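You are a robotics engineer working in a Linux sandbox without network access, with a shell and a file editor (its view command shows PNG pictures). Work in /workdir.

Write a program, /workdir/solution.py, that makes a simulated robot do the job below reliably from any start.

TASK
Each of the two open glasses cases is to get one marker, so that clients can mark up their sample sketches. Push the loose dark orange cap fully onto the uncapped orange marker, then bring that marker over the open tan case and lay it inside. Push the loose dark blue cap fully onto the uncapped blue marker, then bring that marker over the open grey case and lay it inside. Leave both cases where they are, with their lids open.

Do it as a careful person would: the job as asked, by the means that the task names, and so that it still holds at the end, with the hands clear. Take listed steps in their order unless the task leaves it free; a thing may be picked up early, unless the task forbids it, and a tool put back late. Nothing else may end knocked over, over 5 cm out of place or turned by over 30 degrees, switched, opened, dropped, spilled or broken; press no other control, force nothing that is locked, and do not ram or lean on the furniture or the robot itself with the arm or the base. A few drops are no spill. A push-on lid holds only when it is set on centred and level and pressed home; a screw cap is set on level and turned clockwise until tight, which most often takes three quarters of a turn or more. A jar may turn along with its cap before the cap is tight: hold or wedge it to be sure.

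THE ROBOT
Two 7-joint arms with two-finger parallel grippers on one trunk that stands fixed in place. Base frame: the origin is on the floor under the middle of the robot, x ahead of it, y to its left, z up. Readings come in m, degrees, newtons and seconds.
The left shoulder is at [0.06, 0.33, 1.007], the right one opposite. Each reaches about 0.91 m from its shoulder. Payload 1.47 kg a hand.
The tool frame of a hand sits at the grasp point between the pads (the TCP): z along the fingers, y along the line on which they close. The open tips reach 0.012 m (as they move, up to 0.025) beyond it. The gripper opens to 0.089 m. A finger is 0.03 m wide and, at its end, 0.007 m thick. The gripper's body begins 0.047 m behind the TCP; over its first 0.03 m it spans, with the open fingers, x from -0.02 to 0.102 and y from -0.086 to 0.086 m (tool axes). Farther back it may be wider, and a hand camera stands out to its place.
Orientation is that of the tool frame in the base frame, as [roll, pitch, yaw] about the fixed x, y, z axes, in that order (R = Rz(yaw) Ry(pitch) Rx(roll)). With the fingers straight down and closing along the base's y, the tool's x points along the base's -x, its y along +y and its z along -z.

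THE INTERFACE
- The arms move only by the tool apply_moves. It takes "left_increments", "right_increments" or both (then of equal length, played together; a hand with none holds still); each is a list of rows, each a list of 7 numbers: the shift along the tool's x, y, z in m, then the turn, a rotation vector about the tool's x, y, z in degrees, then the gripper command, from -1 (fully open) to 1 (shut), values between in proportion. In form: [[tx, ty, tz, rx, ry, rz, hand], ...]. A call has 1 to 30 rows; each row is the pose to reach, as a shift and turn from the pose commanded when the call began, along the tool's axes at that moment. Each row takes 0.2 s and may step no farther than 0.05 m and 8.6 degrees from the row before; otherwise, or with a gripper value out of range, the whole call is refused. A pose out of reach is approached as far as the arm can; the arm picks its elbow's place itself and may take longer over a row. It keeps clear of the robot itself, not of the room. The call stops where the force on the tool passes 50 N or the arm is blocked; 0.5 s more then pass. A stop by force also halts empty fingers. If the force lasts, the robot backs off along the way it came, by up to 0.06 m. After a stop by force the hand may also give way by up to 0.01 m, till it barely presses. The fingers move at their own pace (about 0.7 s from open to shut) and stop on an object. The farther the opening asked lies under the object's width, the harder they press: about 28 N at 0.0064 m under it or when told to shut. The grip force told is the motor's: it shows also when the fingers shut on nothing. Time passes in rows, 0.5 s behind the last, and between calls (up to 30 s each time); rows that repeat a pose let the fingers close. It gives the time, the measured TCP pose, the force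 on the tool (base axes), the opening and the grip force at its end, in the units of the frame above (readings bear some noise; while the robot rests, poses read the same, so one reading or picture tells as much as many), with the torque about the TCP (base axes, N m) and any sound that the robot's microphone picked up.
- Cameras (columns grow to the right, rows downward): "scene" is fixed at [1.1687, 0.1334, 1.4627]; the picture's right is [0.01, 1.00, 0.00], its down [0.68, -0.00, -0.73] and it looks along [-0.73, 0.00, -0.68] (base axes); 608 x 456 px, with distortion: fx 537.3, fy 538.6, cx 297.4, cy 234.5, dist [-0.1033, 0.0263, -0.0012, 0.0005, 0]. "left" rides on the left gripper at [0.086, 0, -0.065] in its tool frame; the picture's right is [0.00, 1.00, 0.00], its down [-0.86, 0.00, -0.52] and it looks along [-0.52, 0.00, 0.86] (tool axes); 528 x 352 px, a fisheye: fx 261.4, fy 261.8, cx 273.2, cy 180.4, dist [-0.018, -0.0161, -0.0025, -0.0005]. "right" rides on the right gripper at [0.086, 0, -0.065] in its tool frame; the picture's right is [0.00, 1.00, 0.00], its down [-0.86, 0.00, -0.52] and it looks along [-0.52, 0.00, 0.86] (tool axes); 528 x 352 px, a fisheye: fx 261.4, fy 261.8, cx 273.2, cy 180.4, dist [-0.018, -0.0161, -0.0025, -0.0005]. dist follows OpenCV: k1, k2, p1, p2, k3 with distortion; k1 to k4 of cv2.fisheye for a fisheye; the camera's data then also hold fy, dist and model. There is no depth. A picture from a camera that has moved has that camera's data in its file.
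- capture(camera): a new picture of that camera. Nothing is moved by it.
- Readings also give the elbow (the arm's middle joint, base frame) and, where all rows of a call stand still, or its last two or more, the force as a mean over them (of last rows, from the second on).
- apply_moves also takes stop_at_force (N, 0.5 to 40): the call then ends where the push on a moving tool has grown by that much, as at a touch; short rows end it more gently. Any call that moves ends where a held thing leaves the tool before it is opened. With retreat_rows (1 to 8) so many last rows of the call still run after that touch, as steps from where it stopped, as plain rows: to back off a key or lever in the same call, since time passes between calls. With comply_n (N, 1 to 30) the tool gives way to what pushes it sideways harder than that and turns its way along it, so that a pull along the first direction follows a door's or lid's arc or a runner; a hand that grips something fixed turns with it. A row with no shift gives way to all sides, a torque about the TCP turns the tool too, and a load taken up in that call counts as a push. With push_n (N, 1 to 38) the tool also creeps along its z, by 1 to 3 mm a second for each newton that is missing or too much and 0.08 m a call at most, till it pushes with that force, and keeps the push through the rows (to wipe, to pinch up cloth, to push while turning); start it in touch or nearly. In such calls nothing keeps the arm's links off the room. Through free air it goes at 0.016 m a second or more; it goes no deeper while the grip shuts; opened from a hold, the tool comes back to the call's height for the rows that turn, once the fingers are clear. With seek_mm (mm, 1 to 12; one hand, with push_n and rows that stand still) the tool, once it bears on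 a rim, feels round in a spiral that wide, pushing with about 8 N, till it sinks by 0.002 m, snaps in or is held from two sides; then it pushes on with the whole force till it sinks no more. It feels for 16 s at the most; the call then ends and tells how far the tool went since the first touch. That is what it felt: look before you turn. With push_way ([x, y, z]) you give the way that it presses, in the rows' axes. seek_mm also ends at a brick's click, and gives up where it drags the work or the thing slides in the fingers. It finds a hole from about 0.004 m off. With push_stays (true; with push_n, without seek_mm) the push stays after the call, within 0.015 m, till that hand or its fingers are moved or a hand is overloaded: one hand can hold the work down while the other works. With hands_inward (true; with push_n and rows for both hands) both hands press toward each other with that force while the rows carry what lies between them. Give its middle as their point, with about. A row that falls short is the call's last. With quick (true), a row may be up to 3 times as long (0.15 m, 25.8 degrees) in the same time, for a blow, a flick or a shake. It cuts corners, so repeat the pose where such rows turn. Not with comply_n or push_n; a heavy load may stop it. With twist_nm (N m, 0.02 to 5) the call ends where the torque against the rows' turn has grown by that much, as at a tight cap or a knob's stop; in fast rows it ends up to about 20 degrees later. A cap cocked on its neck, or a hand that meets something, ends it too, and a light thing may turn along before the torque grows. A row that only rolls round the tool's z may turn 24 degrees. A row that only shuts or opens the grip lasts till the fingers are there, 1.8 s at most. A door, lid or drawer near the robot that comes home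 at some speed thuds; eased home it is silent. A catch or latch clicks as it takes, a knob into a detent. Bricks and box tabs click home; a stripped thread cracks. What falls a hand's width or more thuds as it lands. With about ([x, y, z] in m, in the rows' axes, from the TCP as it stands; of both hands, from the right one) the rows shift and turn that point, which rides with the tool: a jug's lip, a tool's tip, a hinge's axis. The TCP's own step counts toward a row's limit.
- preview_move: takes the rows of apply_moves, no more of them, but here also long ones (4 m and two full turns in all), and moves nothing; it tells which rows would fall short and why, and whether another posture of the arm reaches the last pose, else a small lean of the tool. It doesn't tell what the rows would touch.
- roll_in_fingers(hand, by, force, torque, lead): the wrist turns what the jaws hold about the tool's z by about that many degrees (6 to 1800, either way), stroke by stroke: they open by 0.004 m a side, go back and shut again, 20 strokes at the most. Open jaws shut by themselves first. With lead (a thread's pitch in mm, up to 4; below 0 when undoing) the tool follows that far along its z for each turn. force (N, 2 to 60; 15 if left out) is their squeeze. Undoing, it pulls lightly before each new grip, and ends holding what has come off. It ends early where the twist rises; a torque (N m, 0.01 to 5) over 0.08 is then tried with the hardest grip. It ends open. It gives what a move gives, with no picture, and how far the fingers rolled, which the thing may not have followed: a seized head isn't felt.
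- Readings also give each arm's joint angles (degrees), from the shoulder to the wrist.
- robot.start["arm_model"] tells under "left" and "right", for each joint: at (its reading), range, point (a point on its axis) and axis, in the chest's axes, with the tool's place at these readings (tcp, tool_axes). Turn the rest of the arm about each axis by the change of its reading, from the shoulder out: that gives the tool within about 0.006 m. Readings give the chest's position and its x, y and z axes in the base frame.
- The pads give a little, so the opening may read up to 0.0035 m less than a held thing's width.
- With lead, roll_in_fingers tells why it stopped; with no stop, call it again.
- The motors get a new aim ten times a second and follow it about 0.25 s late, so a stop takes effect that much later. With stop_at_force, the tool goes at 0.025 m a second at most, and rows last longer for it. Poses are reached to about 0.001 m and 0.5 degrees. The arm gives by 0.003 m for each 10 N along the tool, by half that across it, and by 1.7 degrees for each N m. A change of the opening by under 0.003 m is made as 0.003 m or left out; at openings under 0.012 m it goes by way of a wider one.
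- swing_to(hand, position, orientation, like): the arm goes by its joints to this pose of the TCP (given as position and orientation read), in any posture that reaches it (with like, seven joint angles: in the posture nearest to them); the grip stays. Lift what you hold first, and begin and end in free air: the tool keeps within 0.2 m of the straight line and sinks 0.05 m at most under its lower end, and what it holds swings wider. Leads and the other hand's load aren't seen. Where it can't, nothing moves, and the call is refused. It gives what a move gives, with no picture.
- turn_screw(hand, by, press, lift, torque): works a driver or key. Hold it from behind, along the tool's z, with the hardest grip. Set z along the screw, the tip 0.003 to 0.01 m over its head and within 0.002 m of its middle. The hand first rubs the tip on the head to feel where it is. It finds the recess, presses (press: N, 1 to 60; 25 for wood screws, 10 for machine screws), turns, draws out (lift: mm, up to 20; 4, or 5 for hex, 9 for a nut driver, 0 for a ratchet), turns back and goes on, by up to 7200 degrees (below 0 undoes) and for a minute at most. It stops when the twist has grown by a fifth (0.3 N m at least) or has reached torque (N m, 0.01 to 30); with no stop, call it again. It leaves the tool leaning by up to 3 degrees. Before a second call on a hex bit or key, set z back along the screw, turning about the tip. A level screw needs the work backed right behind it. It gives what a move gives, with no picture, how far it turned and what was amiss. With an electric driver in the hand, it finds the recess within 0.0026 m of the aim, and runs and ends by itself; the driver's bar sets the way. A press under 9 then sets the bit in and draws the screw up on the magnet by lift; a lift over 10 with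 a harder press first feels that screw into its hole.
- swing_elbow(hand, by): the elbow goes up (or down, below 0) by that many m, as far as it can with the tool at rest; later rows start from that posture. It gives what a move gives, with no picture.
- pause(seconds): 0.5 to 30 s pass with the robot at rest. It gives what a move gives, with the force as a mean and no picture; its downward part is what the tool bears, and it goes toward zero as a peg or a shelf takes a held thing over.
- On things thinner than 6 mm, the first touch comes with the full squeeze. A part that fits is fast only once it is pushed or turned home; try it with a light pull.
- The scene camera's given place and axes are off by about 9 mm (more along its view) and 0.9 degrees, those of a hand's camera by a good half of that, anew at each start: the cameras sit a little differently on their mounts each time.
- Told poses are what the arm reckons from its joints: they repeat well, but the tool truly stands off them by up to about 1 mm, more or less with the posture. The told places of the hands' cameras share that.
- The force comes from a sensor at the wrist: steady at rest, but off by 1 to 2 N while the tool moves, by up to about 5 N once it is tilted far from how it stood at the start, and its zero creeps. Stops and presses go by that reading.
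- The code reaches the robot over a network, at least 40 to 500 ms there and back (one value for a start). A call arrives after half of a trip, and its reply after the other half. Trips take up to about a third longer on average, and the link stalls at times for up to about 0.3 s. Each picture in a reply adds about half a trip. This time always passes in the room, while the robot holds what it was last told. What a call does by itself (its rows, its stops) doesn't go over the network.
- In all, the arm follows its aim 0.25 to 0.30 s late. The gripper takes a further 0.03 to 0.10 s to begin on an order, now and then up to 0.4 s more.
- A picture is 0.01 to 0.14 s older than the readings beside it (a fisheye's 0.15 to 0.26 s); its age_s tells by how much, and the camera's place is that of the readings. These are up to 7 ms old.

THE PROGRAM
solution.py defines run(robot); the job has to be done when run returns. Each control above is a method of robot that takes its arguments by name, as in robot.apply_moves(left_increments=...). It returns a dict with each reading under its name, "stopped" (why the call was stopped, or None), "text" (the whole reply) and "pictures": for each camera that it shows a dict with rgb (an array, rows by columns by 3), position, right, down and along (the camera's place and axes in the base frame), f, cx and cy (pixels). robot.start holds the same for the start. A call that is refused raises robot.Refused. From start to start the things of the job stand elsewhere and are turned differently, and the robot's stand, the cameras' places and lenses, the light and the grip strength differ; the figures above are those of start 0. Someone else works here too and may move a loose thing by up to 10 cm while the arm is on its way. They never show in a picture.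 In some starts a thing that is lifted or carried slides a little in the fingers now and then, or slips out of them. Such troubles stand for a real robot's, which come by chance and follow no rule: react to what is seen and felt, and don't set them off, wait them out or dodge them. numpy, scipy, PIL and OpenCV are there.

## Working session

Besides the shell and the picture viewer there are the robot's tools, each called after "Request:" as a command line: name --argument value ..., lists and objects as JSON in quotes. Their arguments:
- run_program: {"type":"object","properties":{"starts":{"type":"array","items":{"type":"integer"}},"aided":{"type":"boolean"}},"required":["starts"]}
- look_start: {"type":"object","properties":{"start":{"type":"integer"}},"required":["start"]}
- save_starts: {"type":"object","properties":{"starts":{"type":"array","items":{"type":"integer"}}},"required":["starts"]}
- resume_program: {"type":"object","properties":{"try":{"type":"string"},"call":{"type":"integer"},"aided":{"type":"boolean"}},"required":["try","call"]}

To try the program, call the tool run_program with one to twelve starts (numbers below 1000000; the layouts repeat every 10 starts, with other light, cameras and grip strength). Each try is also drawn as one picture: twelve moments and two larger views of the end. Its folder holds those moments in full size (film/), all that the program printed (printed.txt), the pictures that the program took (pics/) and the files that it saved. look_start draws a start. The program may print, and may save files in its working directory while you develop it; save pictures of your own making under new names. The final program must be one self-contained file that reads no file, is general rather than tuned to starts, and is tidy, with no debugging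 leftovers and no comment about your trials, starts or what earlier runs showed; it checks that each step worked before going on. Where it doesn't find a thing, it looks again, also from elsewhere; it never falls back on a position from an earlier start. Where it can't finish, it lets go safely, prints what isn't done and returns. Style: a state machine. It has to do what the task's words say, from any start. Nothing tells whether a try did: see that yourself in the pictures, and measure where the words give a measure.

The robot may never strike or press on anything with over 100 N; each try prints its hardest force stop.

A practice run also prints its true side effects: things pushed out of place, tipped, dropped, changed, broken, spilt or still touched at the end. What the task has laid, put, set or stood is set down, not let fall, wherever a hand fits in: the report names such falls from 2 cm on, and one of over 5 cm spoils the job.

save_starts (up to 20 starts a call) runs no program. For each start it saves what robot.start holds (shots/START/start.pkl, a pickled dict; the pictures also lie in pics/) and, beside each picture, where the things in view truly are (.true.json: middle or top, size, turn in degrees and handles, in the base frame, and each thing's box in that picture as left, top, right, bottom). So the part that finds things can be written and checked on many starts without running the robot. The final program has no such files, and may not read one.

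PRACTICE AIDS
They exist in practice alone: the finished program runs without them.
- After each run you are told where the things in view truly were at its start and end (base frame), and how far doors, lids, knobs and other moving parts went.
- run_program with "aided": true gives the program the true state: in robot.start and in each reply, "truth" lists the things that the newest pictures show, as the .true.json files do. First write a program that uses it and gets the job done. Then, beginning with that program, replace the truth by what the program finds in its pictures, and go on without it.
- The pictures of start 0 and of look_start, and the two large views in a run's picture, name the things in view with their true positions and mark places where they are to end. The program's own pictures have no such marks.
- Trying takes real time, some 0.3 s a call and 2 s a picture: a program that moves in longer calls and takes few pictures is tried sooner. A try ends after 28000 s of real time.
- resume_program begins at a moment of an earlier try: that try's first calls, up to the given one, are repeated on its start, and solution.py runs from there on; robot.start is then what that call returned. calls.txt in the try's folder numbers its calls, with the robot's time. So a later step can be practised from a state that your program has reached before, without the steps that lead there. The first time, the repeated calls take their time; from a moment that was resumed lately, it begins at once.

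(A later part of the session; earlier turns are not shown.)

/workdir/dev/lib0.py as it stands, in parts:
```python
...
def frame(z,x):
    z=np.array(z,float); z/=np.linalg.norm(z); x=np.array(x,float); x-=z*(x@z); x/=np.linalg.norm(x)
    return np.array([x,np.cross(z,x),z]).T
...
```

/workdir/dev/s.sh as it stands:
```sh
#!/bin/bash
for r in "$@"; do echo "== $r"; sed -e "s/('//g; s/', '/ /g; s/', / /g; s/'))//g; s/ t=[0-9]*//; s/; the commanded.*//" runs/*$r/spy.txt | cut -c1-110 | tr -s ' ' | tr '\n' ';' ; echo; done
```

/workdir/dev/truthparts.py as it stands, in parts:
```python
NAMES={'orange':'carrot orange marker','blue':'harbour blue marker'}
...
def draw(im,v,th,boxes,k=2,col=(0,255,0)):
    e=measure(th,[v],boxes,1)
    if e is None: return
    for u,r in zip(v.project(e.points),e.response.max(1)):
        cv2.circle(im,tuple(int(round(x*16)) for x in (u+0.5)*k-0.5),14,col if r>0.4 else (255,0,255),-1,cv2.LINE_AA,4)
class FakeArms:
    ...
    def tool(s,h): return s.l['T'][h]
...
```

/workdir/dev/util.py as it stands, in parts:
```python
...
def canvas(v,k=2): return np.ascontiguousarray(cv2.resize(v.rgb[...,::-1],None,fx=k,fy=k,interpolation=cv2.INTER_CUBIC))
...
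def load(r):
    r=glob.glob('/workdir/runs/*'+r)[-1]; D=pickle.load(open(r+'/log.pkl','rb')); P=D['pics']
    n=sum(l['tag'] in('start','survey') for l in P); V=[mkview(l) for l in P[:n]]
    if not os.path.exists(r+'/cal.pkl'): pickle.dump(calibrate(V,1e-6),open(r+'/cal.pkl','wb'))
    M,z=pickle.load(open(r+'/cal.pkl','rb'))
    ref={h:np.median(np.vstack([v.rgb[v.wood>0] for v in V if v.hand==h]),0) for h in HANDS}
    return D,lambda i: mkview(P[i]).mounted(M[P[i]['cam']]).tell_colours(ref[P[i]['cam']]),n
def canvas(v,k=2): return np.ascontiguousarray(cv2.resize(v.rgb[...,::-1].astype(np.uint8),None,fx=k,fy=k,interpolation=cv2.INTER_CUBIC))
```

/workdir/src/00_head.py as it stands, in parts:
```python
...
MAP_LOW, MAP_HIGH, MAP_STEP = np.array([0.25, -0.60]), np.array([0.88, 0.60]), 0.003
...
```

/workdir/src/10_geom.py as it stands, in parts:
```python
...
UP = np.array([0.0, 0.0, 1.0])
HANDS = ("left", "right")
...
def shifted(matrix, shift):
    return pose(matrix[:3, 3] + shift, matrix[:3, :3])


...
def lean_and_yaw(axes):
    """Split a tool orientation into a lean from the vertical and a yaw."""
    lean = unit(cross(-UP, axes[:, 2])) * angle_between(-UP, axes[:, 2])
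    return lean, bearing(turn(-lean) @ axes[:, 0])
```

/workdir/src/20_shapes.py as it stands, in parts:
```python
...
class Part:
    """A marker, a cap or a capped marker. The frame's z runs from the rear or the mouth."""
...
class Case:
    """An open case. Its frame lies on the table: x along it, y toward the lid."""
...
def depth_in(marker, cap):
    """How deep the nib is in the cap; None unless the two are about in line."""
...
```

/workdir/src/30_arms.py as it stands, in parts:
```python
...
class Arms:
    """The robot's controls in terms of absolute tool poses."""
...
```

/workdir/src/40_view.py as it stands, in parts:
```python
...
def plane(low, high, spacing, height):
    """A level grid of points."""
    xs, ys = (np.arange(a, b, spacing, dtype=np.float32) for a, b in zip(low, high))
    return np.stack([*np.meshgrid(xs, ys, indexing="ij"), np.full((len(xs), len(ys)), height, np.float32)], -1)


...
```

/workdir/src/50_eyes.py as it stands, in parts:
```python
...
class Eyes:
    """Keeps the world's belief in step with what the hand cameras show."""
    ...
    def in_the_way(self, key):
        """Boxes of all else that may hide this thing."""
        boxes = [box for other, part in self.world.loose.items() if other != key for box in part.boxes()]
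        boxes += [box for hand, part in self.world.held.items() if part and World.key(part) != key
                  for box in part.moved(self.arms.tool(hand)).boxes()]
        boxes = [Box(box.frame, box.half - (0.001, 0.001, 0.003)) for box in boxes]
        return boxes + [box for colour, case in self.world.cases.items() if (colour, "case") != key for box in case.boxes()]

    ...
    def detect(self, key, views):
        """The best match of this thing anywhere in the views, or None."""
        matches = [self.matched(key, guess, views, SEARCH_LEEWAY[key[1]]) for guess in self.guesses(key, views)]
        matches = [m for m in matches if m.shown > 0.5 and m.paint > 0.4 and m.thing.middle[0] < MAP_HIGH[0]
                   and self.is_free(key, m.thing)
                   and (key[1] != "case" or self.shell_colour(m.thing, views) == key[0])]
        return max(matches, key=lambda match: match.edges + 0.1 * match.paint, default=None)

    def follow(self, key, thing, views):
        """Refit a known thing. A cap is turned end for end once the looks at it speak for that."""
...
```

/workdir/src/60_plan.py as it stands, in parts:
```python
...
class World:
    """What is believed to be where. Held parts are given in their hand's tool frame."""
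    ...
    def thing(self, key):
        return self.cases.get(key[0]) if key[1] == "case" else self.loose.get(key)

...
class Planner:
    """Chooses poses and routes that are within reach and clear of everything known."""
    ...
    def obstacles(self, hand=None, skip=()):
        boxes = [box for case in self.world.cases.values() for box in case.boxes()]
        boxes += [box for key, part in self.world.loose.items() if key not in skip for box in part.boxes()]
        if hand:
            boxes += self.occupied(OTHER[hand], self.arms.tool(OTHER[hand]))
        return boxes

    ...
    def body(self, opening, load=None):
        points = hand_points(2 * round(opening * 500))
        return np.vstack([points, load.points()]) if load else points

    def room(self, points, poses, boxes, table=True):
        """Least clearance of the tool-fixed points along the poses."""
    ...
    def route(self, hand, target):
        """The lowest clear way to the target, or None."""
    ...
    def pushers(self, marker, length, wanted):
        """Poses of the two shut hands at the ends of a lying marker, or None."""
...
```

Request:
run_program --starts '[27,28,30,32,34,35]' --aided true

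```text
start 27: the program ran to its end; ended at 535 s after 313 calls; force stops 0; side effects: none; picture: runs/013_start27/film.png
truly, at the start (base frame, m): carrot orange marker middle [0.645, 0.02, 0.758], turned -90.0 degrees; tan case top [0.642, 0.174, 0.752], turned -11.0 degrees; harbour blue marker middle [0.575, -0.03, 0.758], turned -90.0 degrees; grey case top [0.497, -0.247, 0.752], turned -120.0 degrees; grey case lid middle [0.55, -0.277, 0.808], turned to 100.0 degrees (shut 0.0, open 100.0); harbour blue marker cap middle [0.53, 0.11, 0.769], turned -90.0 degrees; grey glasses case middle [0.497, -0.247, 0.761], turned -120.0 degrees; tan case lid middle [0.654, 0.234, 0.808], turned to 100.0 degrees (shut 0.0, open 100.0); carrot orange marker cap middle [0.63, 0.1, 0.769], turned -90.0 degrees; tan glasses case middle [0.642, 0.174, 0.761], turned -11.0 degrees
truly, at the end (base frame, m): carrot orange marker middle [0.638, 0.17, 0.76], turned -101.0 degrees; tan case top [0.642, 0.174, 0.752], turned -11.0 degrees; harbour blue marker middle [0.498, -0.25, 0.76], turned -30.0 degrees; grey case top [0.498, -0.245, 0.752], turned -120.0 degrees; grey case lid middle [0.551, -0.276, 0.808], turned to 100.0 degrees (shut 0.0, open 100.0); tan case lid middle [0.654, 0.234, 0.808], turned to 100.0 degrees (shut 0.0, open 100.0); grey glasses case middle [0.498, -0.245, 0.761], turned -120.0 degrees; harbour blue marker cap middle [0.529, -0.195, 0.76], turned -30.0 degrees; tan glasses case middle [0.642, 0.174, 0.761], turned -11.0 degrees; carrot orange marker cap middle [0.701, 0.158, 0.76], turned -101.0 degrees; caliper slide middle [0.777, -0.367, 0.753], slid to 0.0 (shut 0.0, open 0.15); eraser middle [0.78, -0.26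, 0.756], turned -20.0 degrees; caliper middle [0.774, -0.434, 0.752], turned -90.0 degrees; black felt pen cap middle [0.836, -0.112, 0.757], turned -120.0 degrees; lens cloth middle [0.92, -0.5, 0.75], its own corners [[0.84, -0.431, 0.75], [0.85, -0.58, 0.75], [1.0, -0.57, 0.75], [0.99, -0.42, 0.75]], 100% lying open
truly, parts that move: grey case lid turns from 0 (shut) to 100 (open) degrees: 100 at the start, 100 to 100 on the way, 100 at the end; tan case lid turns from 0 (shut) to 100 (open) degrees: 100 at the start, 100 to 100 on the way, 100 at the end; caliper slide slides from 0 (shut) to 150 (open) mm: 0 at the start, 0 to 0 on the way, 0 at the end; ruler roller turns from 0 (shut) to 360 (open) degrees: 0.1 at the start, 0.1 to 0.1 on the way, 0.1 at the end
['Both markers are capped and lie in their cases.']

start 28: the program ran to its end; ended at 494 s after 315 calls; force stops 0; side effects: none; picture: runs/013_start28/film.png
truly, at the start (base frame, m): carrot orange marker middle [0.595, -0.03, 0.758], turned -90.0 degrees; tan case top [0.423, 0.247, 0.752], turned 53.0 degrees; harbour blue marker middle [0.525, -0.08, 0.758], turned -90.0 degrees; grey case top [0.421, -0.281, 0.752], turned -102.0 degrees; grey case lid middle [0.481, -0.293, 0.808], turned to 100.0 degrees (shut 0.0, open 100.0); tan case lid middle [0.374, 0.283, 0.808], turned to 100.0 degrees (shut 0.0, open 100.0); grey glasses case middle [0.421, -0.281, 0.761], turned -102.0 degrees; tan glasses case middle [0.423, 0.247, 0.761], turned 53.0 degrees; harbour blue marker cap middle [0.48, 0.06, 0.769], turned -90.0 degrees; carrot orange marker cap middle [0.58, 0.05, 0.769], turned -90.0 degrees; eraser middle [0.73, -0.31, 0.756], turned -20.0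 degrees; black felt pen cap middle [0.786, -0.162, 0.757], turned -120.0 degrees; caliper slide middle [0.727, -0.417, 0.753], slid to 0.0 (shut 0.0, open 0.15); caliper middle [0.724, -0.484, 0.752], turned -90.0 degrees
truly, at the end (base frame, m): carrot orange marker middle [0.422, 0.243, 0.76], turned -37.0 degrees; tan case top [0.423, 0.247, 0.752], turned 53.0 degrees; harbour blue marker middle [0.417, -0.277, 0.76], turned 168.0 degrees; grey case lid middle [0.481, -0.293, 0.808], turned to 100.0 degrees (shut 0.0, open 100.0); carrot orange marker cap middle [0.46, 0.294, 0.76], turned -37.0 degrees; tan case lid middle [0.374, 0.283, 0.808], turned to 100.0 degrees (shut 0.0, open 100.0); grey glasses case middle [0.421, -0.281, 0.761], turned -102.0 degrees; harbour blue marker cap middle [0.404, -0.339, 0.76], turned -12.0 degrees; tan glasses case middle [0.423, 0.247, 0.761], turned 53.0 degrees; eraser middle [0.73, -0.31, 0.756], turned -20.0 degrees; caliper slide middle [0.727, -0.417, 0.753], slid to 0.0 (shut 0.0, open 0.15); caliper middle [0.724, -0.484, 0.752], turned -90.0 degrees; black felt pen cap middle [0.786, -0.162, 0.757], turned -120.0 degrees; sunglasses sketch middle [0.918, 0.286, 0.75], its own corners [[0.744, 0.318, 0.75], [0.843, 0.126, 0.75], [1.091, 0.254, 0.75], [0.992, 0.446, 0.75]], 100% lying open
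truly, parts that move: grey case lid turns from 0 (shut) to 100 (open) degrees: 100 at the start, 100 to 100 on the way, 100 at the end; tan case lid turns from 0 (shut) to 100 (open) degrees: 100 at the start, 100 to 100 on the way, 100 at the end; caliper slide slides from 0 (shut) to 150 (open) mm: 0 at the start, 0 to 0 on the way, 0 at the end; ruler roller turns from 0 (shut) to 360 (open) degrees: 0.1 at the start, 0.1 to 0.1 on the way, 0.1 at the end
['Both markers are capped and lie in their cases.']

start 30: the program ran to its end; ended at 562 s after 358 calls; force stops 0; side effects: none; picture: runs/013_start30/film.png
truly, at the start (base frame, m): carrot orange marker middle [0.695, 0.02, 0.758], turned -90.0 degrees; tan case top [0.58, 0.4, 0.752], turned -40.0 degrees; harbour blue marker middle [0.625, -0.03, 0.758], turned -90.0 degrees; grey case top [0.524, -0.138, 0.752], turned -18.0 degrees; grey case lid middle [0.543, -0.08, 0.808], turned to 100.0 degrees (shut 0.0, open 100.0); grey glasses case middle [0.524, -0.138, 0.761], turned -18.0 degrees; tan case lid middle [0.619, 0.447, 0.808], turned to 100.0 degrees (shut 0.0, open 100.0); tan glasses case middle [0.58, 0.4, 0.761], turned -40.0 degrees; harbour blue marker cap middle [0.58, 0.11, 0.769], turned -90.0 degrees; carrot orange marker cap middle [0.68, 0.1, 0.769], turned -90.0 degrees
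truly, at the end (base frame, m): carrot orange marker middle [0.579, 0.405, 0.76], turned -130.0 degrees; tan case top [0.578, 0.399, 0.752], turned -40.0 degrees; harbour blue marker middle [0.521, -0.14, 0.76], turned -108.0 degrees; grey case top [0.524, -0.138, 0.752], turned -18.0 degrees; carrot orange marker cap middle [0.628, 0.364, 0.76], turned -116.0 degrees; tan case lid middle [0.618, 0.445, 0.808], turned to 100.0 degrees (shut 0.0, open 100.0); tan glasses case middle [0.578, 0.399, 0.761], turned -40.0 degrees; harbour blue marker cap middle [0.581, -0.159, 0.76], turned 72.0 degrees; grey glasses case middle [0.524, -0.138, 0.761], turned -18.0 degrees; caliper slide middle [0.827, -0.367, 0.753], slid to 0.0 (shut 0.0, open 0.15); grey case lid middle [0.543, -0.08, 0.808], turned to 100.0 degrees (shut 0.0, open 100.0); eraser middle [0.83, -0.26, 0.756], turned -20.0 degrees; caliper middle [0.824, -0.434, 0.752], turned -90.0 degrees; black felt pen cap middle [0.886, -0.112, 0.757], turned -120.0 degrees
truly, parts that move: grey case lid turns from 0 (shut) to 100 (open) degrees: 100 at the start, 100 to 100 on the way, 100 at the end; tan case lid turns from 0 (shut) to 100 (open) degrees: 100 at the start, 100 to 100 on the way, 100 at the end; caliper slide slides from 0 (shut) to 150 (open) mm: 0 at the start, 0 to 0 on the way, 0 at the end; ruler roller turns from 0 (shut) to 360 (open) degrees: 0.1 at the start, 0.1 to 0.1 on the way, 0.1 at the end; gold sunglasses inner arm turns from 0 (shut) to 86 (open) degrees: -0 at the start, -0 to -0 on the way, -0 at the end; gold sunglasses outer arm turns from 0 (shut) to 86 (open) degrees: 1.3 at the start, 1.3 to 1.3 on the way, 1.3 at the end
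['The orange marker slipped out of the left hand.', 'The orange marker slipped out of the left hand.', 'The blue cap slipped out of the right hand.', 'Both markers are capped and lie in their cases.']

start 32: the program ran to its end; ended at 622 s after 353 calls; force stops 0; side effects: none; picture: runs/013_start32/film.png
truly, at the start (base frame, m): carrot orange marker middle [0.695, -0.03, 0.758], turned -90.0 degrees; tan case top [0.492, 0.247, 0.752], turned -62.0 degrees; harbour blue marker middle [0.625, -0.08, 0.758], turned -90.0 degrees; grey case top [0.669, -0.182, 0.752], turned -20.0 degrees; tan case lid middle [0.546, 0.276, 0.808], turned to 100.0 degrees (shut 0.0, open 100.0); tan glasses case middle [0.492, 0.247, 0.761], turned -62.0 degrees; harbour blue marker cap middle [0.58, 0.06, 0.769], turned -90.0 degrees; grey case lid middle [0.689, -0.125, 0.808], turned to 100.0 degrees (shut 0.0, open 100.0); carrot orange marker cap middle [0.68, 0.05, 0.769], turned -90.0 degrees; grey glasses case middle [0.669, -0.182, 0.761], turned -20.0 degrees
truly, at the end (base frame, m): carrot orange marker middle [0.493, 0.251, 0.76], turned -152.0 degrees; tan case top [0.493, 0.246, 0.752], turned -62.0 degrees; harbour blue marker middle [0.665, -0.183, 0.76], turned -109.0 degrees; grey case top [0.669, -0.182, 0.752], turned -20.0 degrees; tan case lid middle [0.547, 0.274, 0.808], turned to 100.0 degrees (shut 0.0, open 100.0); tan glasses case middle [0.493, 0.246, 0.761], turned -62.0 degrees; grey glasses case middle [0.669, -0.182, 0.761], turned -20.0 degrees; carrot orange marker cap middle [0.523, 0.195, 0.76], turned -152.0 degrees; harbour blue marker cap middle [0.725, -0.204, 0.76], turned 50.0 degrees; grey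 case lid middle [0.689, -0.124, 0.808], turned to 100.0 degrees (shut 0.0, open 100.0); eraser middle [0.83, -0.31, 0.756], turned -20.0 degrees; caliper slide middle [0.827, -0.417, 0.753], slid to 0.0 (shut 0.0, open 0.15); caliper middle [0.824, -0.484, 0.752], turned -90.0 degrees; black felt pen cap middle [0.886, -0.162, 0.757], turned -120.0 degrees; sunglasses sketch middle [1.018, 0.286, 0.75], its own corners [[0.844, 0.318, 0.75], [0.943, 0.126, 0.75], [1.191, 0.254, 0.75], [1.092, 0.446, 0.75]], 100% lying open; blank sheet middle [0.884, 0.632, 0.75], its own corners [[0.854, 0.806, 0.75], [0.708, 0.647, 0.75], [0.913, 0.458, 0.75], [1.06, 0.617, 0.75]], 100% lying open
truly, parts that move: tan case lid turns from 0 (shut) to 100 (open) degrees: 100 at the start, 100 to 100 on the way, 100 at the end; grey case lid turns from 0 (shut) to 100 (open) degrees: 100 at the start, 100 to 100 on the way, 100 at the end; caliper slide slides from 0 (shut) to 150 (open) mm: 0 at the start, 0 to 0 on the way, 0 at the end; ruler roller turns from 0 (shut) to 360 (open) degrees: 0.1 at the start, 0.1 to 0.1 on the way, 0.1 at the end
['Both markers are capped and lie in their cases.']

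start 34: the program ran to its end; ended at 490 s after 282 calls; force stops 0; side effects: marker blue/cap tipped; picture: runs/013_start34/film.png
truly, at the start (base frame, m): carrot orange marker middle [0.695, -0.03, 0.758], turned -90.0 degrees; tan case top [0.577, 0.305, 0.752], turned 152.0 degrees; harbour blue marker middle [0.625, -0.08, 0.758], turned -90.0 degrees; grey case top [0.54, -0.221, 0.752], turned -90.0 degrees; tan case lid middle [0.548, 0.251, 0.808], turned to 100.0 degrees (shut 0.0, open 100.0); grey case lid middle [0.601, -0.221, 0.808], turned to 100.0 degrees (shut 0.0, open 100.0); grey glasses case middle [0.54, -0.221, 0.761], turned -90.0 degrees; tan glasses case middle [0.577, 0.305, 0.761], turned 152.0 degrees; harbour blue marker cap middle [0.58, 0.06, 0.769], turned -90.0 degrees; carrot orange marker cap middle [0.68, 0.05, 0.769], turned -90.0 degrees
truly, at the end (base frame, m): carrot orange marker middle [0.573, 0.307, 0.76], turned -118.0 degrees; tan case top [0.577, 0.305, 0.752], turned 152.0 degrees; harbour blue marker middle [0.641, -0.078, 0.758], turned -1.0 degrees; grey case top [0.54, -0.221, 0.752], turned -90.0 degrees; tan case lid middle [0.548, 0.251, 0.808], turned to 100.0 degrees (shut 0.0, open 100.0); grey case lid middle [0.601, -0.221, 0.808], turned to 100.0 degrees (shut 0.0, open 100.0); carrot orange marker cap middle [0.629, 0.277, 0.76], turned -130.0 degrees; tan glasses case middle [0.577, 0.305, 0.761], turned 152.0 degrees; grey glasses case middle [0.54, -0.221, 0.761], turned -90.0 degrees; eraser middle [0.83, -0.31, 0.756], turned -20.0 degrees; caliper slide middle [0.827, -0.417, 0.753], slid to 0.0 (shut 0.0, open 0.15); caliper middle [0.824, -0.484, 0.752],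 turned -90.0 degrees; harbour blue marker cap middle [0.641, -0.013, 0.757], turned 89.0 degrees; black felt pen cap middle [0.886, -0.162, 0.757], turned -120.0 degrees; sunglasses sketch middle [1.018, 0.286, 0.75], its own corners [[0.844, 0.318, 0.75], [0.943, 0.126, 0.75], [1.191, 0.254, 0.75], [1.092, 0.446, 0.75]], 100% lying open
truly, parts that move: tan case lid turns from 0 (shut) to 100 (open) degrees: 100 at the start, 100 to 100 on the way, 100 at the end; grey case lid turns from 0 (shut) to 100 (open) degrees: 100 at the start, 100 to 100 on the way, 100 at the end; caliper slide slides from 0 (shut) to 150 (open) mm: 0 at the start, 0 to 0 on the way, 0 at the end; ruler roller turns from 0 (shut) to 360 (open) degrees: 0.1 at the start, 0.1 to 0.1 on the way, 0.1 at the end
['Not done: the blue marker does not lie capped in the grey case.']

start 35: the program ran to its end; ended at 572 s after 319 calls; force stops 0; side effects: none; picture: runs/013_start35/film.png
truly, at the start (base frame, m): carrot orange marker middle [0.645, -0.03, 0.758], turned -90.0 degrees; tan case top [0.557, 0.189, 0.752], turned 12.0 degrees; harbour blue marker middle [0.575, -0.08, 0.758], turned -90.0 degrees; grey case top [0.501, -0.255, 0.752], turned -2.0 degrees; tan case lid middle [0.544, 0.249, 0.808], turned to 100.0 degrees (shut 0.0, open 100.0); grey case lid middle [0.503, -0.194, 0.808], turned to 100.0 degrees (shut 0.0, open 100.0); tan glasses case middle [0.557, 0.189, 0.761], turned 12.0 degrees; harbour blue marker cap middle [0.53, 0.06, 0.769], turned -90.0 degrees; carrot orange marker cap middle [0.63, 0.05, 0.769], turned -90.0 degrees; grey glasses case middle [0.501, -0.255, 0.761], turned -2.0 degrees
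truly, at the end (base frame, m): carrot orange marker middle [0.555, 0.187, 0.76], turned -78.0 degrees; tan case top [0.557, 0.189, 0.752], turned 12.0 degrees; harbour blue marker middle [0.497, -0.256, 0.76], turned -92.0 degrees; grey case top [0.501, -0.255, 0.752], turned -2.0 degrees; tan case lid middle [0.544, 0.249, 0.808], turned to 100.0 degrees (shut 0.0, open 100.0); harbour blue marker cap middle [0.561, -0.258, 0.76], turned -92.0 degrees; grey case lid middle [0.503, -0.194, 0.808], turned to 100.0 degrees (shut 0.0, open 100.0); grey glasses case middle [0.501, -0.255, 0.761], turned -2.0 degrees; carrot orange marker cap middle [0.617, 0.2, 0.76], turned 102.0 degrees; tan glasses case middle [0.557, 0.189, 0.761], turned 12.0 degrees; eraser middle [0.78, -0.31, 0.756], turned -20.0 degrees; caliper slide middle [0.777, -0.417, 0.753], slid to 0.0 (shut 0.0, open 0.15); caliper middle [0.774, -0.484, 0.752], turned -90.0 degrees; black felt pen cap middle [0.836, -0.162, 0.757], turned -120.0 degrees; sunglasses sketch middle [0.968, 0.286, 0.75], its own corners [[0.794, 0.318, 0.75], [0.893, 0.126, 0.75], [1.141, 0.254, 0.75], [1.042, 0.446, 0.75]], 100% lying open
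truly, parts that move: tan case lid turns from 0 (shut) to 100 (open) degrees: 100 at the start, 100 to 100 on the way, 100 at the end; grey case lid turns from 0 (shut) to 100 (open) degrees: 100 at the start, 100 to 100 on the way, 100 at the end; caliper slide slides from 0 (shut) to 150 (open) mm: 0 at the start, 0 to 0 on the way, 0 at the end; ruler roller turns from 0 (shut) to 360 (open) degrees: 0.1 at the start, 0.1 to 0.1 on the way, 0.1 at the end
['Both markers are capped and lie in their cases.']
```

```bash
cd /workdir && dev/s.sh 013_start34 013_start27 013_start28 013_start30 013_start32 013_start35
```

```text
== 013_start34
#0 survey ; cpu 9.3 survey;#9 take left orange marker ;#23 set_down ; #30 stopped in row 6 (left hand): the force on the tool changed by as much as was asked; the c [];#33 take left orange cap ;#39 take left orange cap ;#43 take left orange cap ;#54 set_down ;#64 take left orange cap ;#76 set_down ;#85 slip_on ; cpu 7.5 slip_on;#107 press_home ; #134 snap [];#143 take left orange marker ;#155 lay ;#169 confirm ;#169 take right blue marker ;#182 set_down ;#192 take left blue cap ;#207 set_down ;#217 take left blue cap ;#229 set_down ;#238 slip_on ;#259 press_home ;#262 press_home sb1;#264 press_home sb2;#266 press_home sb3;#268 press_home sb4;#270 press_home sb5;#272 press_home sb6;#274 press_home sb7;#276 press_home sb8;#278 press_home sb9;#280 give_up sb10;#280 finish ;Not done: the blue marker does not lie capped in the grey case.;
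== 013_start27
#0 survey ; cpu 9.1 survey;#9 take left orange marker ;#21 set_down ;#30 take right orange cap ;#44 set_down ;#54 take right orange cap ;#66 set_down ;#75 slip_on ; cpu 6.2 slip_on;#101 press_home ; #127 snap [];#137 take left orange marker ;#149 lay ;#159 confirm ;#159 take right blue marker ;#172 set_down ;#181 take left blue cap ;#193 set_down ;#203 take left blue cap ;#214 set_down ;#224 slip_on ;#250 press_home ;#257 press_home ; #279 snap [];#288 take right blue marker ;#301 lay ;#311 confirm ;#311 finish ;Both markers are capped and lie in their cases.;
== 013_start28
#0 survey ; cpu 9.5 survey;#9 take left orange marker ;#20 set_down ;#29 take left orange cap ;#38 set_down ;#48 take left orange cap ;#60 set_down ;#69 slip_on ; cpu 7.6 slip_on;#96 press_home ;#104 press_home ; #129 snap [];#138 take left orange marker ;#150 lay ;#161 confirm ;#161 take right blue marker ;#172 set_down ;#181 take left blue cap ;#195 set_down ;#205 take left blue cap ;#217 set_down ;#226 slip_on ;#254 press_home ; #275 snap [];#284 take right blue marker ;#298 lay ;#312 confirm ;#312 finish ;Both markers are capped and lie in their cases.;
== 013_start30
#0 survey ; cpu 8.0 survey;#9 take left orange marker ;#24 set_down ; #27 stopped in row 7 (left hand): the held thing left the tool;The orange marker slipped out of the left hand.;#28 search ;#32 take left orange marker ;#43 set_down ;#53 take left orange cap ;#62 set_down ;#72 take left orange cap ;#77 take left orange cap ;#87 set_down ;#96 slip_on ; cpu 8.0 slip_on;#121 press_home ;#129 press_home ; #147 snap [];#156 take left orange marker ;#169 lay ; #172 stopped in row 11 (left hand): the held thing left the tool;The orange marker slipped out of the left hand.;#173 search ;#177 take left orange marker ;#186 lay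 ;#197 confirm ;#197 take right blue marker ;#210 set_down ;#219 take right blue cap ;#230 set_down ; #233 stopped in row 10 (right hand): the held thing left the tool;The blue cap slipped out of the right hand.;#234 search ;#240 take right blue cap ;#254 set_down ;#264 slip_on ;#292 press_home ;#300 press_home ; #323 snap [];#332 take right blue marker ;#345 lay ;#356 confirm ;#356 finish ;Both markers are capped and lie in their cases.;
== 013_start32
#0 survey ; cpu 8.0 survey;#9 take left orange marker ;#22 set_down ;#32 take left orange cap ;#38 take left orange cap ;#42 take left orange cap ;#46 take left orange cap ;#50 take left orange cap ;#54 take left orange cap ;#58 take left orange cap ;#62 take left orange cap ;#65 take left orange cap ;#68 take left orange cap ;#71 take left orange cap ;#81 set_down ;#91 take left orange cap ;#103 set_down ;#112 slip_on ; cpu 7.7 slip_on;#137 press_home ;#145 press_home ; #171 snap [];#180 take left orange marker ;#193 lay ;#204 confirm ;#204 take right blue marker ;#217 set_down ;#226 take left blue cap ;#240 set_down ;#249 take left blue cap ;#260 set_down ;#270 slip_on ;#294 press_home ; #319 snap [];#328 take right blue marker ;#340 lay ;#351 confirm ;#351 finish ;Both markers are capped and lie in their cases.;
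== 013_start35
#0 survey ; cpu 9.8 survey;#9 take left orange marker ;#22 set_down ;#31 take left orange cap ;#42 set_down ; #49 stopped in row 7 (left hand): the force on the tool changed by as much as was asked; the c [];#52 take left orange cap ;#57 take left orange cap ;#65 set_down ;#74 slip_on ; cpu 6.6 slip_on;#97 press_home ; #121 snap [];#130 take left orange marker ;#143 lay ;#154 confirm ;#154 take right blue marker ;#166 set_down ;#176 take left blue cap ;#190 set_down ;#200 take left blue cap ;#212 set_down ;#221 slip_on ;#246 press_home ;#253 press_home ; #279 snap [];#289 take right blue marker ;#303 lay ;#317 confirm ;#317 finish ;Both markers are capped and lie in their cases.;
```

```bash
cd /workdir && cat > dev/state.py <<'EOF'
exec(open('/workdir/dev/util.py').read()); exec(open('/workdir/dev/truthparts.py').read())
class R:
    Refused=Exception
    def __init__(s,st): s.start=st
    def preview_move(s,**k): return {'text':''}
def at(run,n):
    D=pickle.load(open(glob.glob('/workdir/runs/*'+run)[-1]+'/log.pkl','rb'))
    l=[t for t in D['trace'] if t['n']<=n][-1]; b=([t for t in D['trace'] if t['n']>n]+[l])[0]['belief']
    A=Arms(R(pickle.load(open('/workdir/shots/0/start.pkl','rb')))); A.reading=dict(A.reading)
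    for h in HANDS:
        A.reading[h+'_position']=l['T'][h][:3,3]; A.reading[h+'_orientation']=Rotation.from_matrix(l['T'][h][:3,:3]).as_euler('xyz',degrees=True)
        A.reading[h+'_width']=l['w'][h]; A.reading[h+'_joint angles']=l['q'][h]
    W=World(); W.table=b['table']; W.cases={k:Case(k,f) for k,f in b['cases'].items()}; W.loose={k:Part(*p) for k,p in b['loose'].items()}
    W.held={h:p and Part(*p) for h,p in b['held'].items()}; W.capped={p.colour for p in [*W.loose.values(),*W.held.values()] if p and p.kind=='capped'}
    G=plane(MAP_LOW,MAP_HIGH,MAP_STEP,0); W.space=np.minimum(G[...,0]-0.40,0.83-G[...,0]); W.centre=np.array([.6,0,.75])
    return D,A,W,Planner(A,W)
def tdesc(T):
    lean,yaw=lean_and_yaw(T[:3,:3]); return '%s yaw %.0f lean %.0f'%(np.round(T[:3,3],3),yaw,np.linalg.norm(lean))
def pdesc(p): return '%s %s ax %s'%(p[0],np.round(Part(*p).middle,4),np.round(p[2][:3,2],2))
EOF
cat > dev/bel.py <<'EOF'
exec(open('/workdir/dev/state.py').read())
run,a,b,col,kind=sys.argv[1],int(sys.argv[2]),int(sys.argv[3]),sys.argv[4],sys.argv[5]
D=pickle.load(open(glob.glob('/workdir/runs/*'+run)[-1]+'/log.pkl','rb'))
for i,l in enumerate(D['pics']):
    if a<=l['n']<=b:
        nx=[t for t in D['trace'] if t['n']>l['n']][0]['belief']; p=nx['loose'].get((col,kind)); t=[t for t in l['truth'] if t['name']==NAMES[col]+(' cap' if kind=='cap' else '')]
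        print(i,'#%d'%l['n'],l['tag'],l['cam'],tdesc(l['T'][l['cam']]),'|',p and pdesc(p),'| true',t and (t[0]['centre'],t[0]['tilt'],t[0]['yaw']))
EOF
export OMP_NUM_THREADS=1 OPENBLAS_NUM_THREADS=1; python3 dev/bel.py 013_start32 28 80 orange cap; python3 dev/bel.py 013_start34 30 52 orange cap
cat > dev/t2.py <<'EOF'
exec(open('/workdir/dev/state.py').read())
D,A,W,P=at('013_start34',262)
m,c=W.loose['blue','marker'],W.loose['blue','cap']; T=P.pushers(m,0.189-depth_in(m,c),0.002)
print(m.middle,m.axis,depth_in(m,c))
for h in HANDS: print(h,tdesc(A.tool(h)),'->',tdesc(T[h]),A.reading[h+'_joint angles'],P.route(h,shifted(T[h],UP*.03)) is not None)
for t in D['trace']:
    if 255<t['n']<268: print(t['n'],t['name'],[tdesc(t['T'][h]) for h in HANDS])
EOF
python3 dev/t2.py
```

```text
12 #32 set_down left [ 0.519 -0.008  0.826] yaw 90 lean 7 | cap [0.6804 0.0491 0.7695] ax [0. 0. 1.] | true ([0.68, 0.05, 0.769], 0, -90.0)
13 #38 take left [0.676 0.089 0.821] yaw -84 lean 35 | cap [ 0.5248 -0.0041  0.7569] ax [ 0.04 -1.   -0.04] | true ([0.68, 0.05, 0.769], 0, -90.0)
14 #42 take left [0.516 0.024 0.825] yaw 93 lean 15 | cap [0.6786 0.0497 0.7695] ax [0. 0. 1.] | true ([0.68, 0.05, 0.769], 0, -90.0)
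15 #46 take left [0.674 0.09  0.821] yaw -84 lean 35 | cap [ 0.5248 -0.004   0.7569] ax [ 0.05 -1.   -0.04] | true ([0.68, 0.05, 0.769], 0, -90.0)
16 #50 take left [ 0.517 -0.019  0.825] yaw 92 lean 22 | cap [0.6795 0.0495 0.7695] ax [0. 0. 1.] | true ([0.68, 0.05, 0.769], 0, -90.0)
17 #54 take left [0.676 0.09  0.821] yaw -84 lean 35 | cap [ 0.5247 -0.0037  0.7569] ax [ 0.05 -1.   -0.04] | true ([0.68, 0.05, 0.769], 0, -90.0)
18 #58 take left [0.524 0.008 0.821] yaw 93 lean 0 | cap [0.6787 0.0495 0.7695] ax [0. 0. 1.] | true ([0.68, 0.05, 0.769], 0, -90.0)
19 #62 take left [0.674 0.09  0.821] yaw -84 lean 35 | cap [ 0.525  -0.0043  0.7569] ax [-0.02  1.   -0.04] | true ([0.68, 0.05, 0.769], 0, -90.0)
20 #65 take left [0.524 0.    0.822] yaw -89 lean 0 | cap [0.6795 0.049  0.7695] ax [0. 0. 1.] | true ([0.68, 0.05, 0.769], 0, -90.0)
21 #68 take left [0.676 0.089 0.822] yaw -85 lean 35 | cap [ 0.5246 -0.0044  0.7569] ax [-0.02  1.   -0.04] | true ([0.68, 0.05, 0.769], 0, -90.0)
22 #71 take left [0.525 0.    0.821] yaw -89 lean 0 | cap [0.6792 0.0489 0.7695] ax [0. 0. 1.] | true ([0.68, 0.05, 0.769], 0, -90.0)
23 #74 take left [0.675 0.089 0.821] yaw -84 lean 35 | cap [0.6798 0.0489 0.7695] ax [0. 0. 1.] | true ([0.68, 0.05, 0.769], 0, -90.0)
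24 #79 take left [0.678 0.063 0.785] yaw -84 lean 35 | cap [0.6791 0.0491 0.7695] ax [0. 0. 1.] | true ([0.68, 0.05, 0.769], 0, -90.0)
12 #33 set_down left [ 0.52  -0.01   0.828] yaw 90 lean 14 | cap [0.6795 0.0494 0.7695] ax [0. 0. 1.] | true ([0.68, 0.05, 0.769], 0, -90.0)
13 #39 take left [0.675 0.09  0.821] yaw -84 lean 35 | cap [0.5261 0.0151 0.7569] ax [ 0.03 -1.   -0.04] | true ([0.68, 0.05, 0.769], 0, -90.0)
14 #43 take left [0.526 0.011 0.822] yaw 91 lean 0 | cap [0.6804 0.049  0.7695] ax [0. 0. 1.] | true ([0.68, 0.05, 0.769], 0, -90.0)
15 #47 take left [0.676 0.089 0.821] yaw -84 lean 35 | cap [0.6802 0.0484 0.7695] ax [0. 0. 1.] | true ([0.68, 0.05, 0.769], 0, -90.0)
16 #52 take left [0.678 0.063 0.784] yaw -84 lean 35 | cap [0.6794 0.0493 0.7695] ax [0. 0. 1.] | true ([0.68, 0.05, 0.769], 0, -90.0)
[ 0.6404 -0.0791  0.7576] [0.013  0.9999 0.    ] 0.02872203841800512
left [0.642 0.025 0.807] yaw 89 lean 0 -> [0.642 0.025 0.776] yaw 89 lean 0 [37.3, 47.7, -14.2, 74.9, 12.0, 58.9, 110.7] True
right [ 0.616 -0.32   0.91 ] yaw 0 lean 0 -> [ 0.642 -0.172  0.778] yaw -1 lean 7 [4.4, 19.3, -3.9, 101.6, 1.6, 59.2, -0.5] False
257 apply_moves ['[ 0.641 -0.008  0.777] yaw -91 lean 0', '[ 0.616 -0.32   0.91 ] yaw 0 lean 0']
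258 apply_moves ['[ 0.642 -0.008  0.822] yaw -91 lean 0', '[ 0.616 -0.32   0.91 ] yaw 0 lean 0']
261 apply_moves ['[0.641 0.01  0.813] yaw 7 lean 0', '[ 0.616 -0.32   0.91 ] yaw 0 lean 0']
262 apply_moves ['[0.642 0.025 0.807] yaw 89 lean 0', '[ 0.616 -0.32   0.91 ] yaw 0 lean 0']
264 apply_moves ['[0.642 0.025 0.806] yaw 89 lean 0', '[ 0.616 -0.32   0.91 ] yaw 0 lean 0']
266 apply_moves ['[0.642 0.025 0.806] yaw 89 lean 0', '[ 0.616 -0.32   0.91 ] yaw 0 lean 0']
```

```bash
cd /workdir && export OMP_NUM_THREADS=1 OPENBLAS_NUM_THREADS=1; cat >> dev/t2.py <<'EOF'
bx=P.obstacles('right')
for w in(0,0.026): print(w,[round(P.room(P.body(w),[shifted(T['right'],UP*z)],bx,False),4) for z in np.arange(0,.13,.015)])
EOF
python3 dev/t2.py | tail -2
cat > dev/t3.py <<'EOF'
exec(open('/workdir/dev/state.py').read())
run,i=sys.argv[1],int(sys.argv[2]); key=tuple(sys.argv[3:5])
D,get,n=load(run); l=D['pics'][i]; _,A,W,P=at(run,l['n']-1)
b=l['belief']; W.loose={k:Part(*p) for k,p in b['loose'].items()}; W.held={h:p and Part(*p) for h,p in b['held'].items()}
E=Eyes(A,W); v=get(i); im=canvas(v,2)
md=lambda m: m and '%s ax %s shown %.2f edges %.2f paint %.2f'%(np.round(m.thing.middle,4),np.round(m.thing.frame[:3,2],2),m.shown,m.edges,m.paint)
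print({k:pdesc(p) for k,p in b['loose'].items()})
if W.thing(key):
    m=E.follow(key,W.thing(key),[v]); print('follow',md(m)); draw(im,v,m.thing,E.in_the_way(key))
f=E.detect(key,[v]); print('detect',md(f))
if f: draw(im,v,f.thing,E.in_the_way(key),col=(255,255,0))
cv2.imwrite('dev/a.png',im)
EOF
python3 dev/t3.py 013_start32 13 orange cap
```

```text
0 [np.float64(0.004), np.float64(0.0086), np.float64(0.0142), np.float64(0.0124), np.float64(0.0129), np.float64(0.011), np.float64(0.0096), np.float64(0.0191), np.float64(0.033)]
0.026 [np.float64(-0.0044), np.float64(0.0032), np.float64(0.014), np.float64(0.0123), np.float64(0.0128), np.float64(0.0108), np.float64(0.0092), np.float64(0.0183), np.float64(0.0322)]
{('blue', 'marker'): 'marker [ 0.6248 -0.0805  0.7576] ax [ 1. -0.  0.]', ('orange', 'cap'): 'cap [0.6804 0.0491 0.7695] ax [0. 0. 1.]', ('blue', 'cap'): 'cap [0.5793 0.0598 0.7695] ax [0. 0. 1.]', ('orange', 'marker'): 'marker [ 0.5177 -0.0007  0.7576] ax [-0.01  1.    0.  ]'}
follow [0.6797 0.0489 0.7695] ax [0. 0. 1.] shown 1.00 edges 0.59 paint 1.00
detect [ 0.5248 -0.0041  0.7569] ax [ 0.04 -1.   -0.04] shown 1.00 edges 0.72 paint 0.53
```

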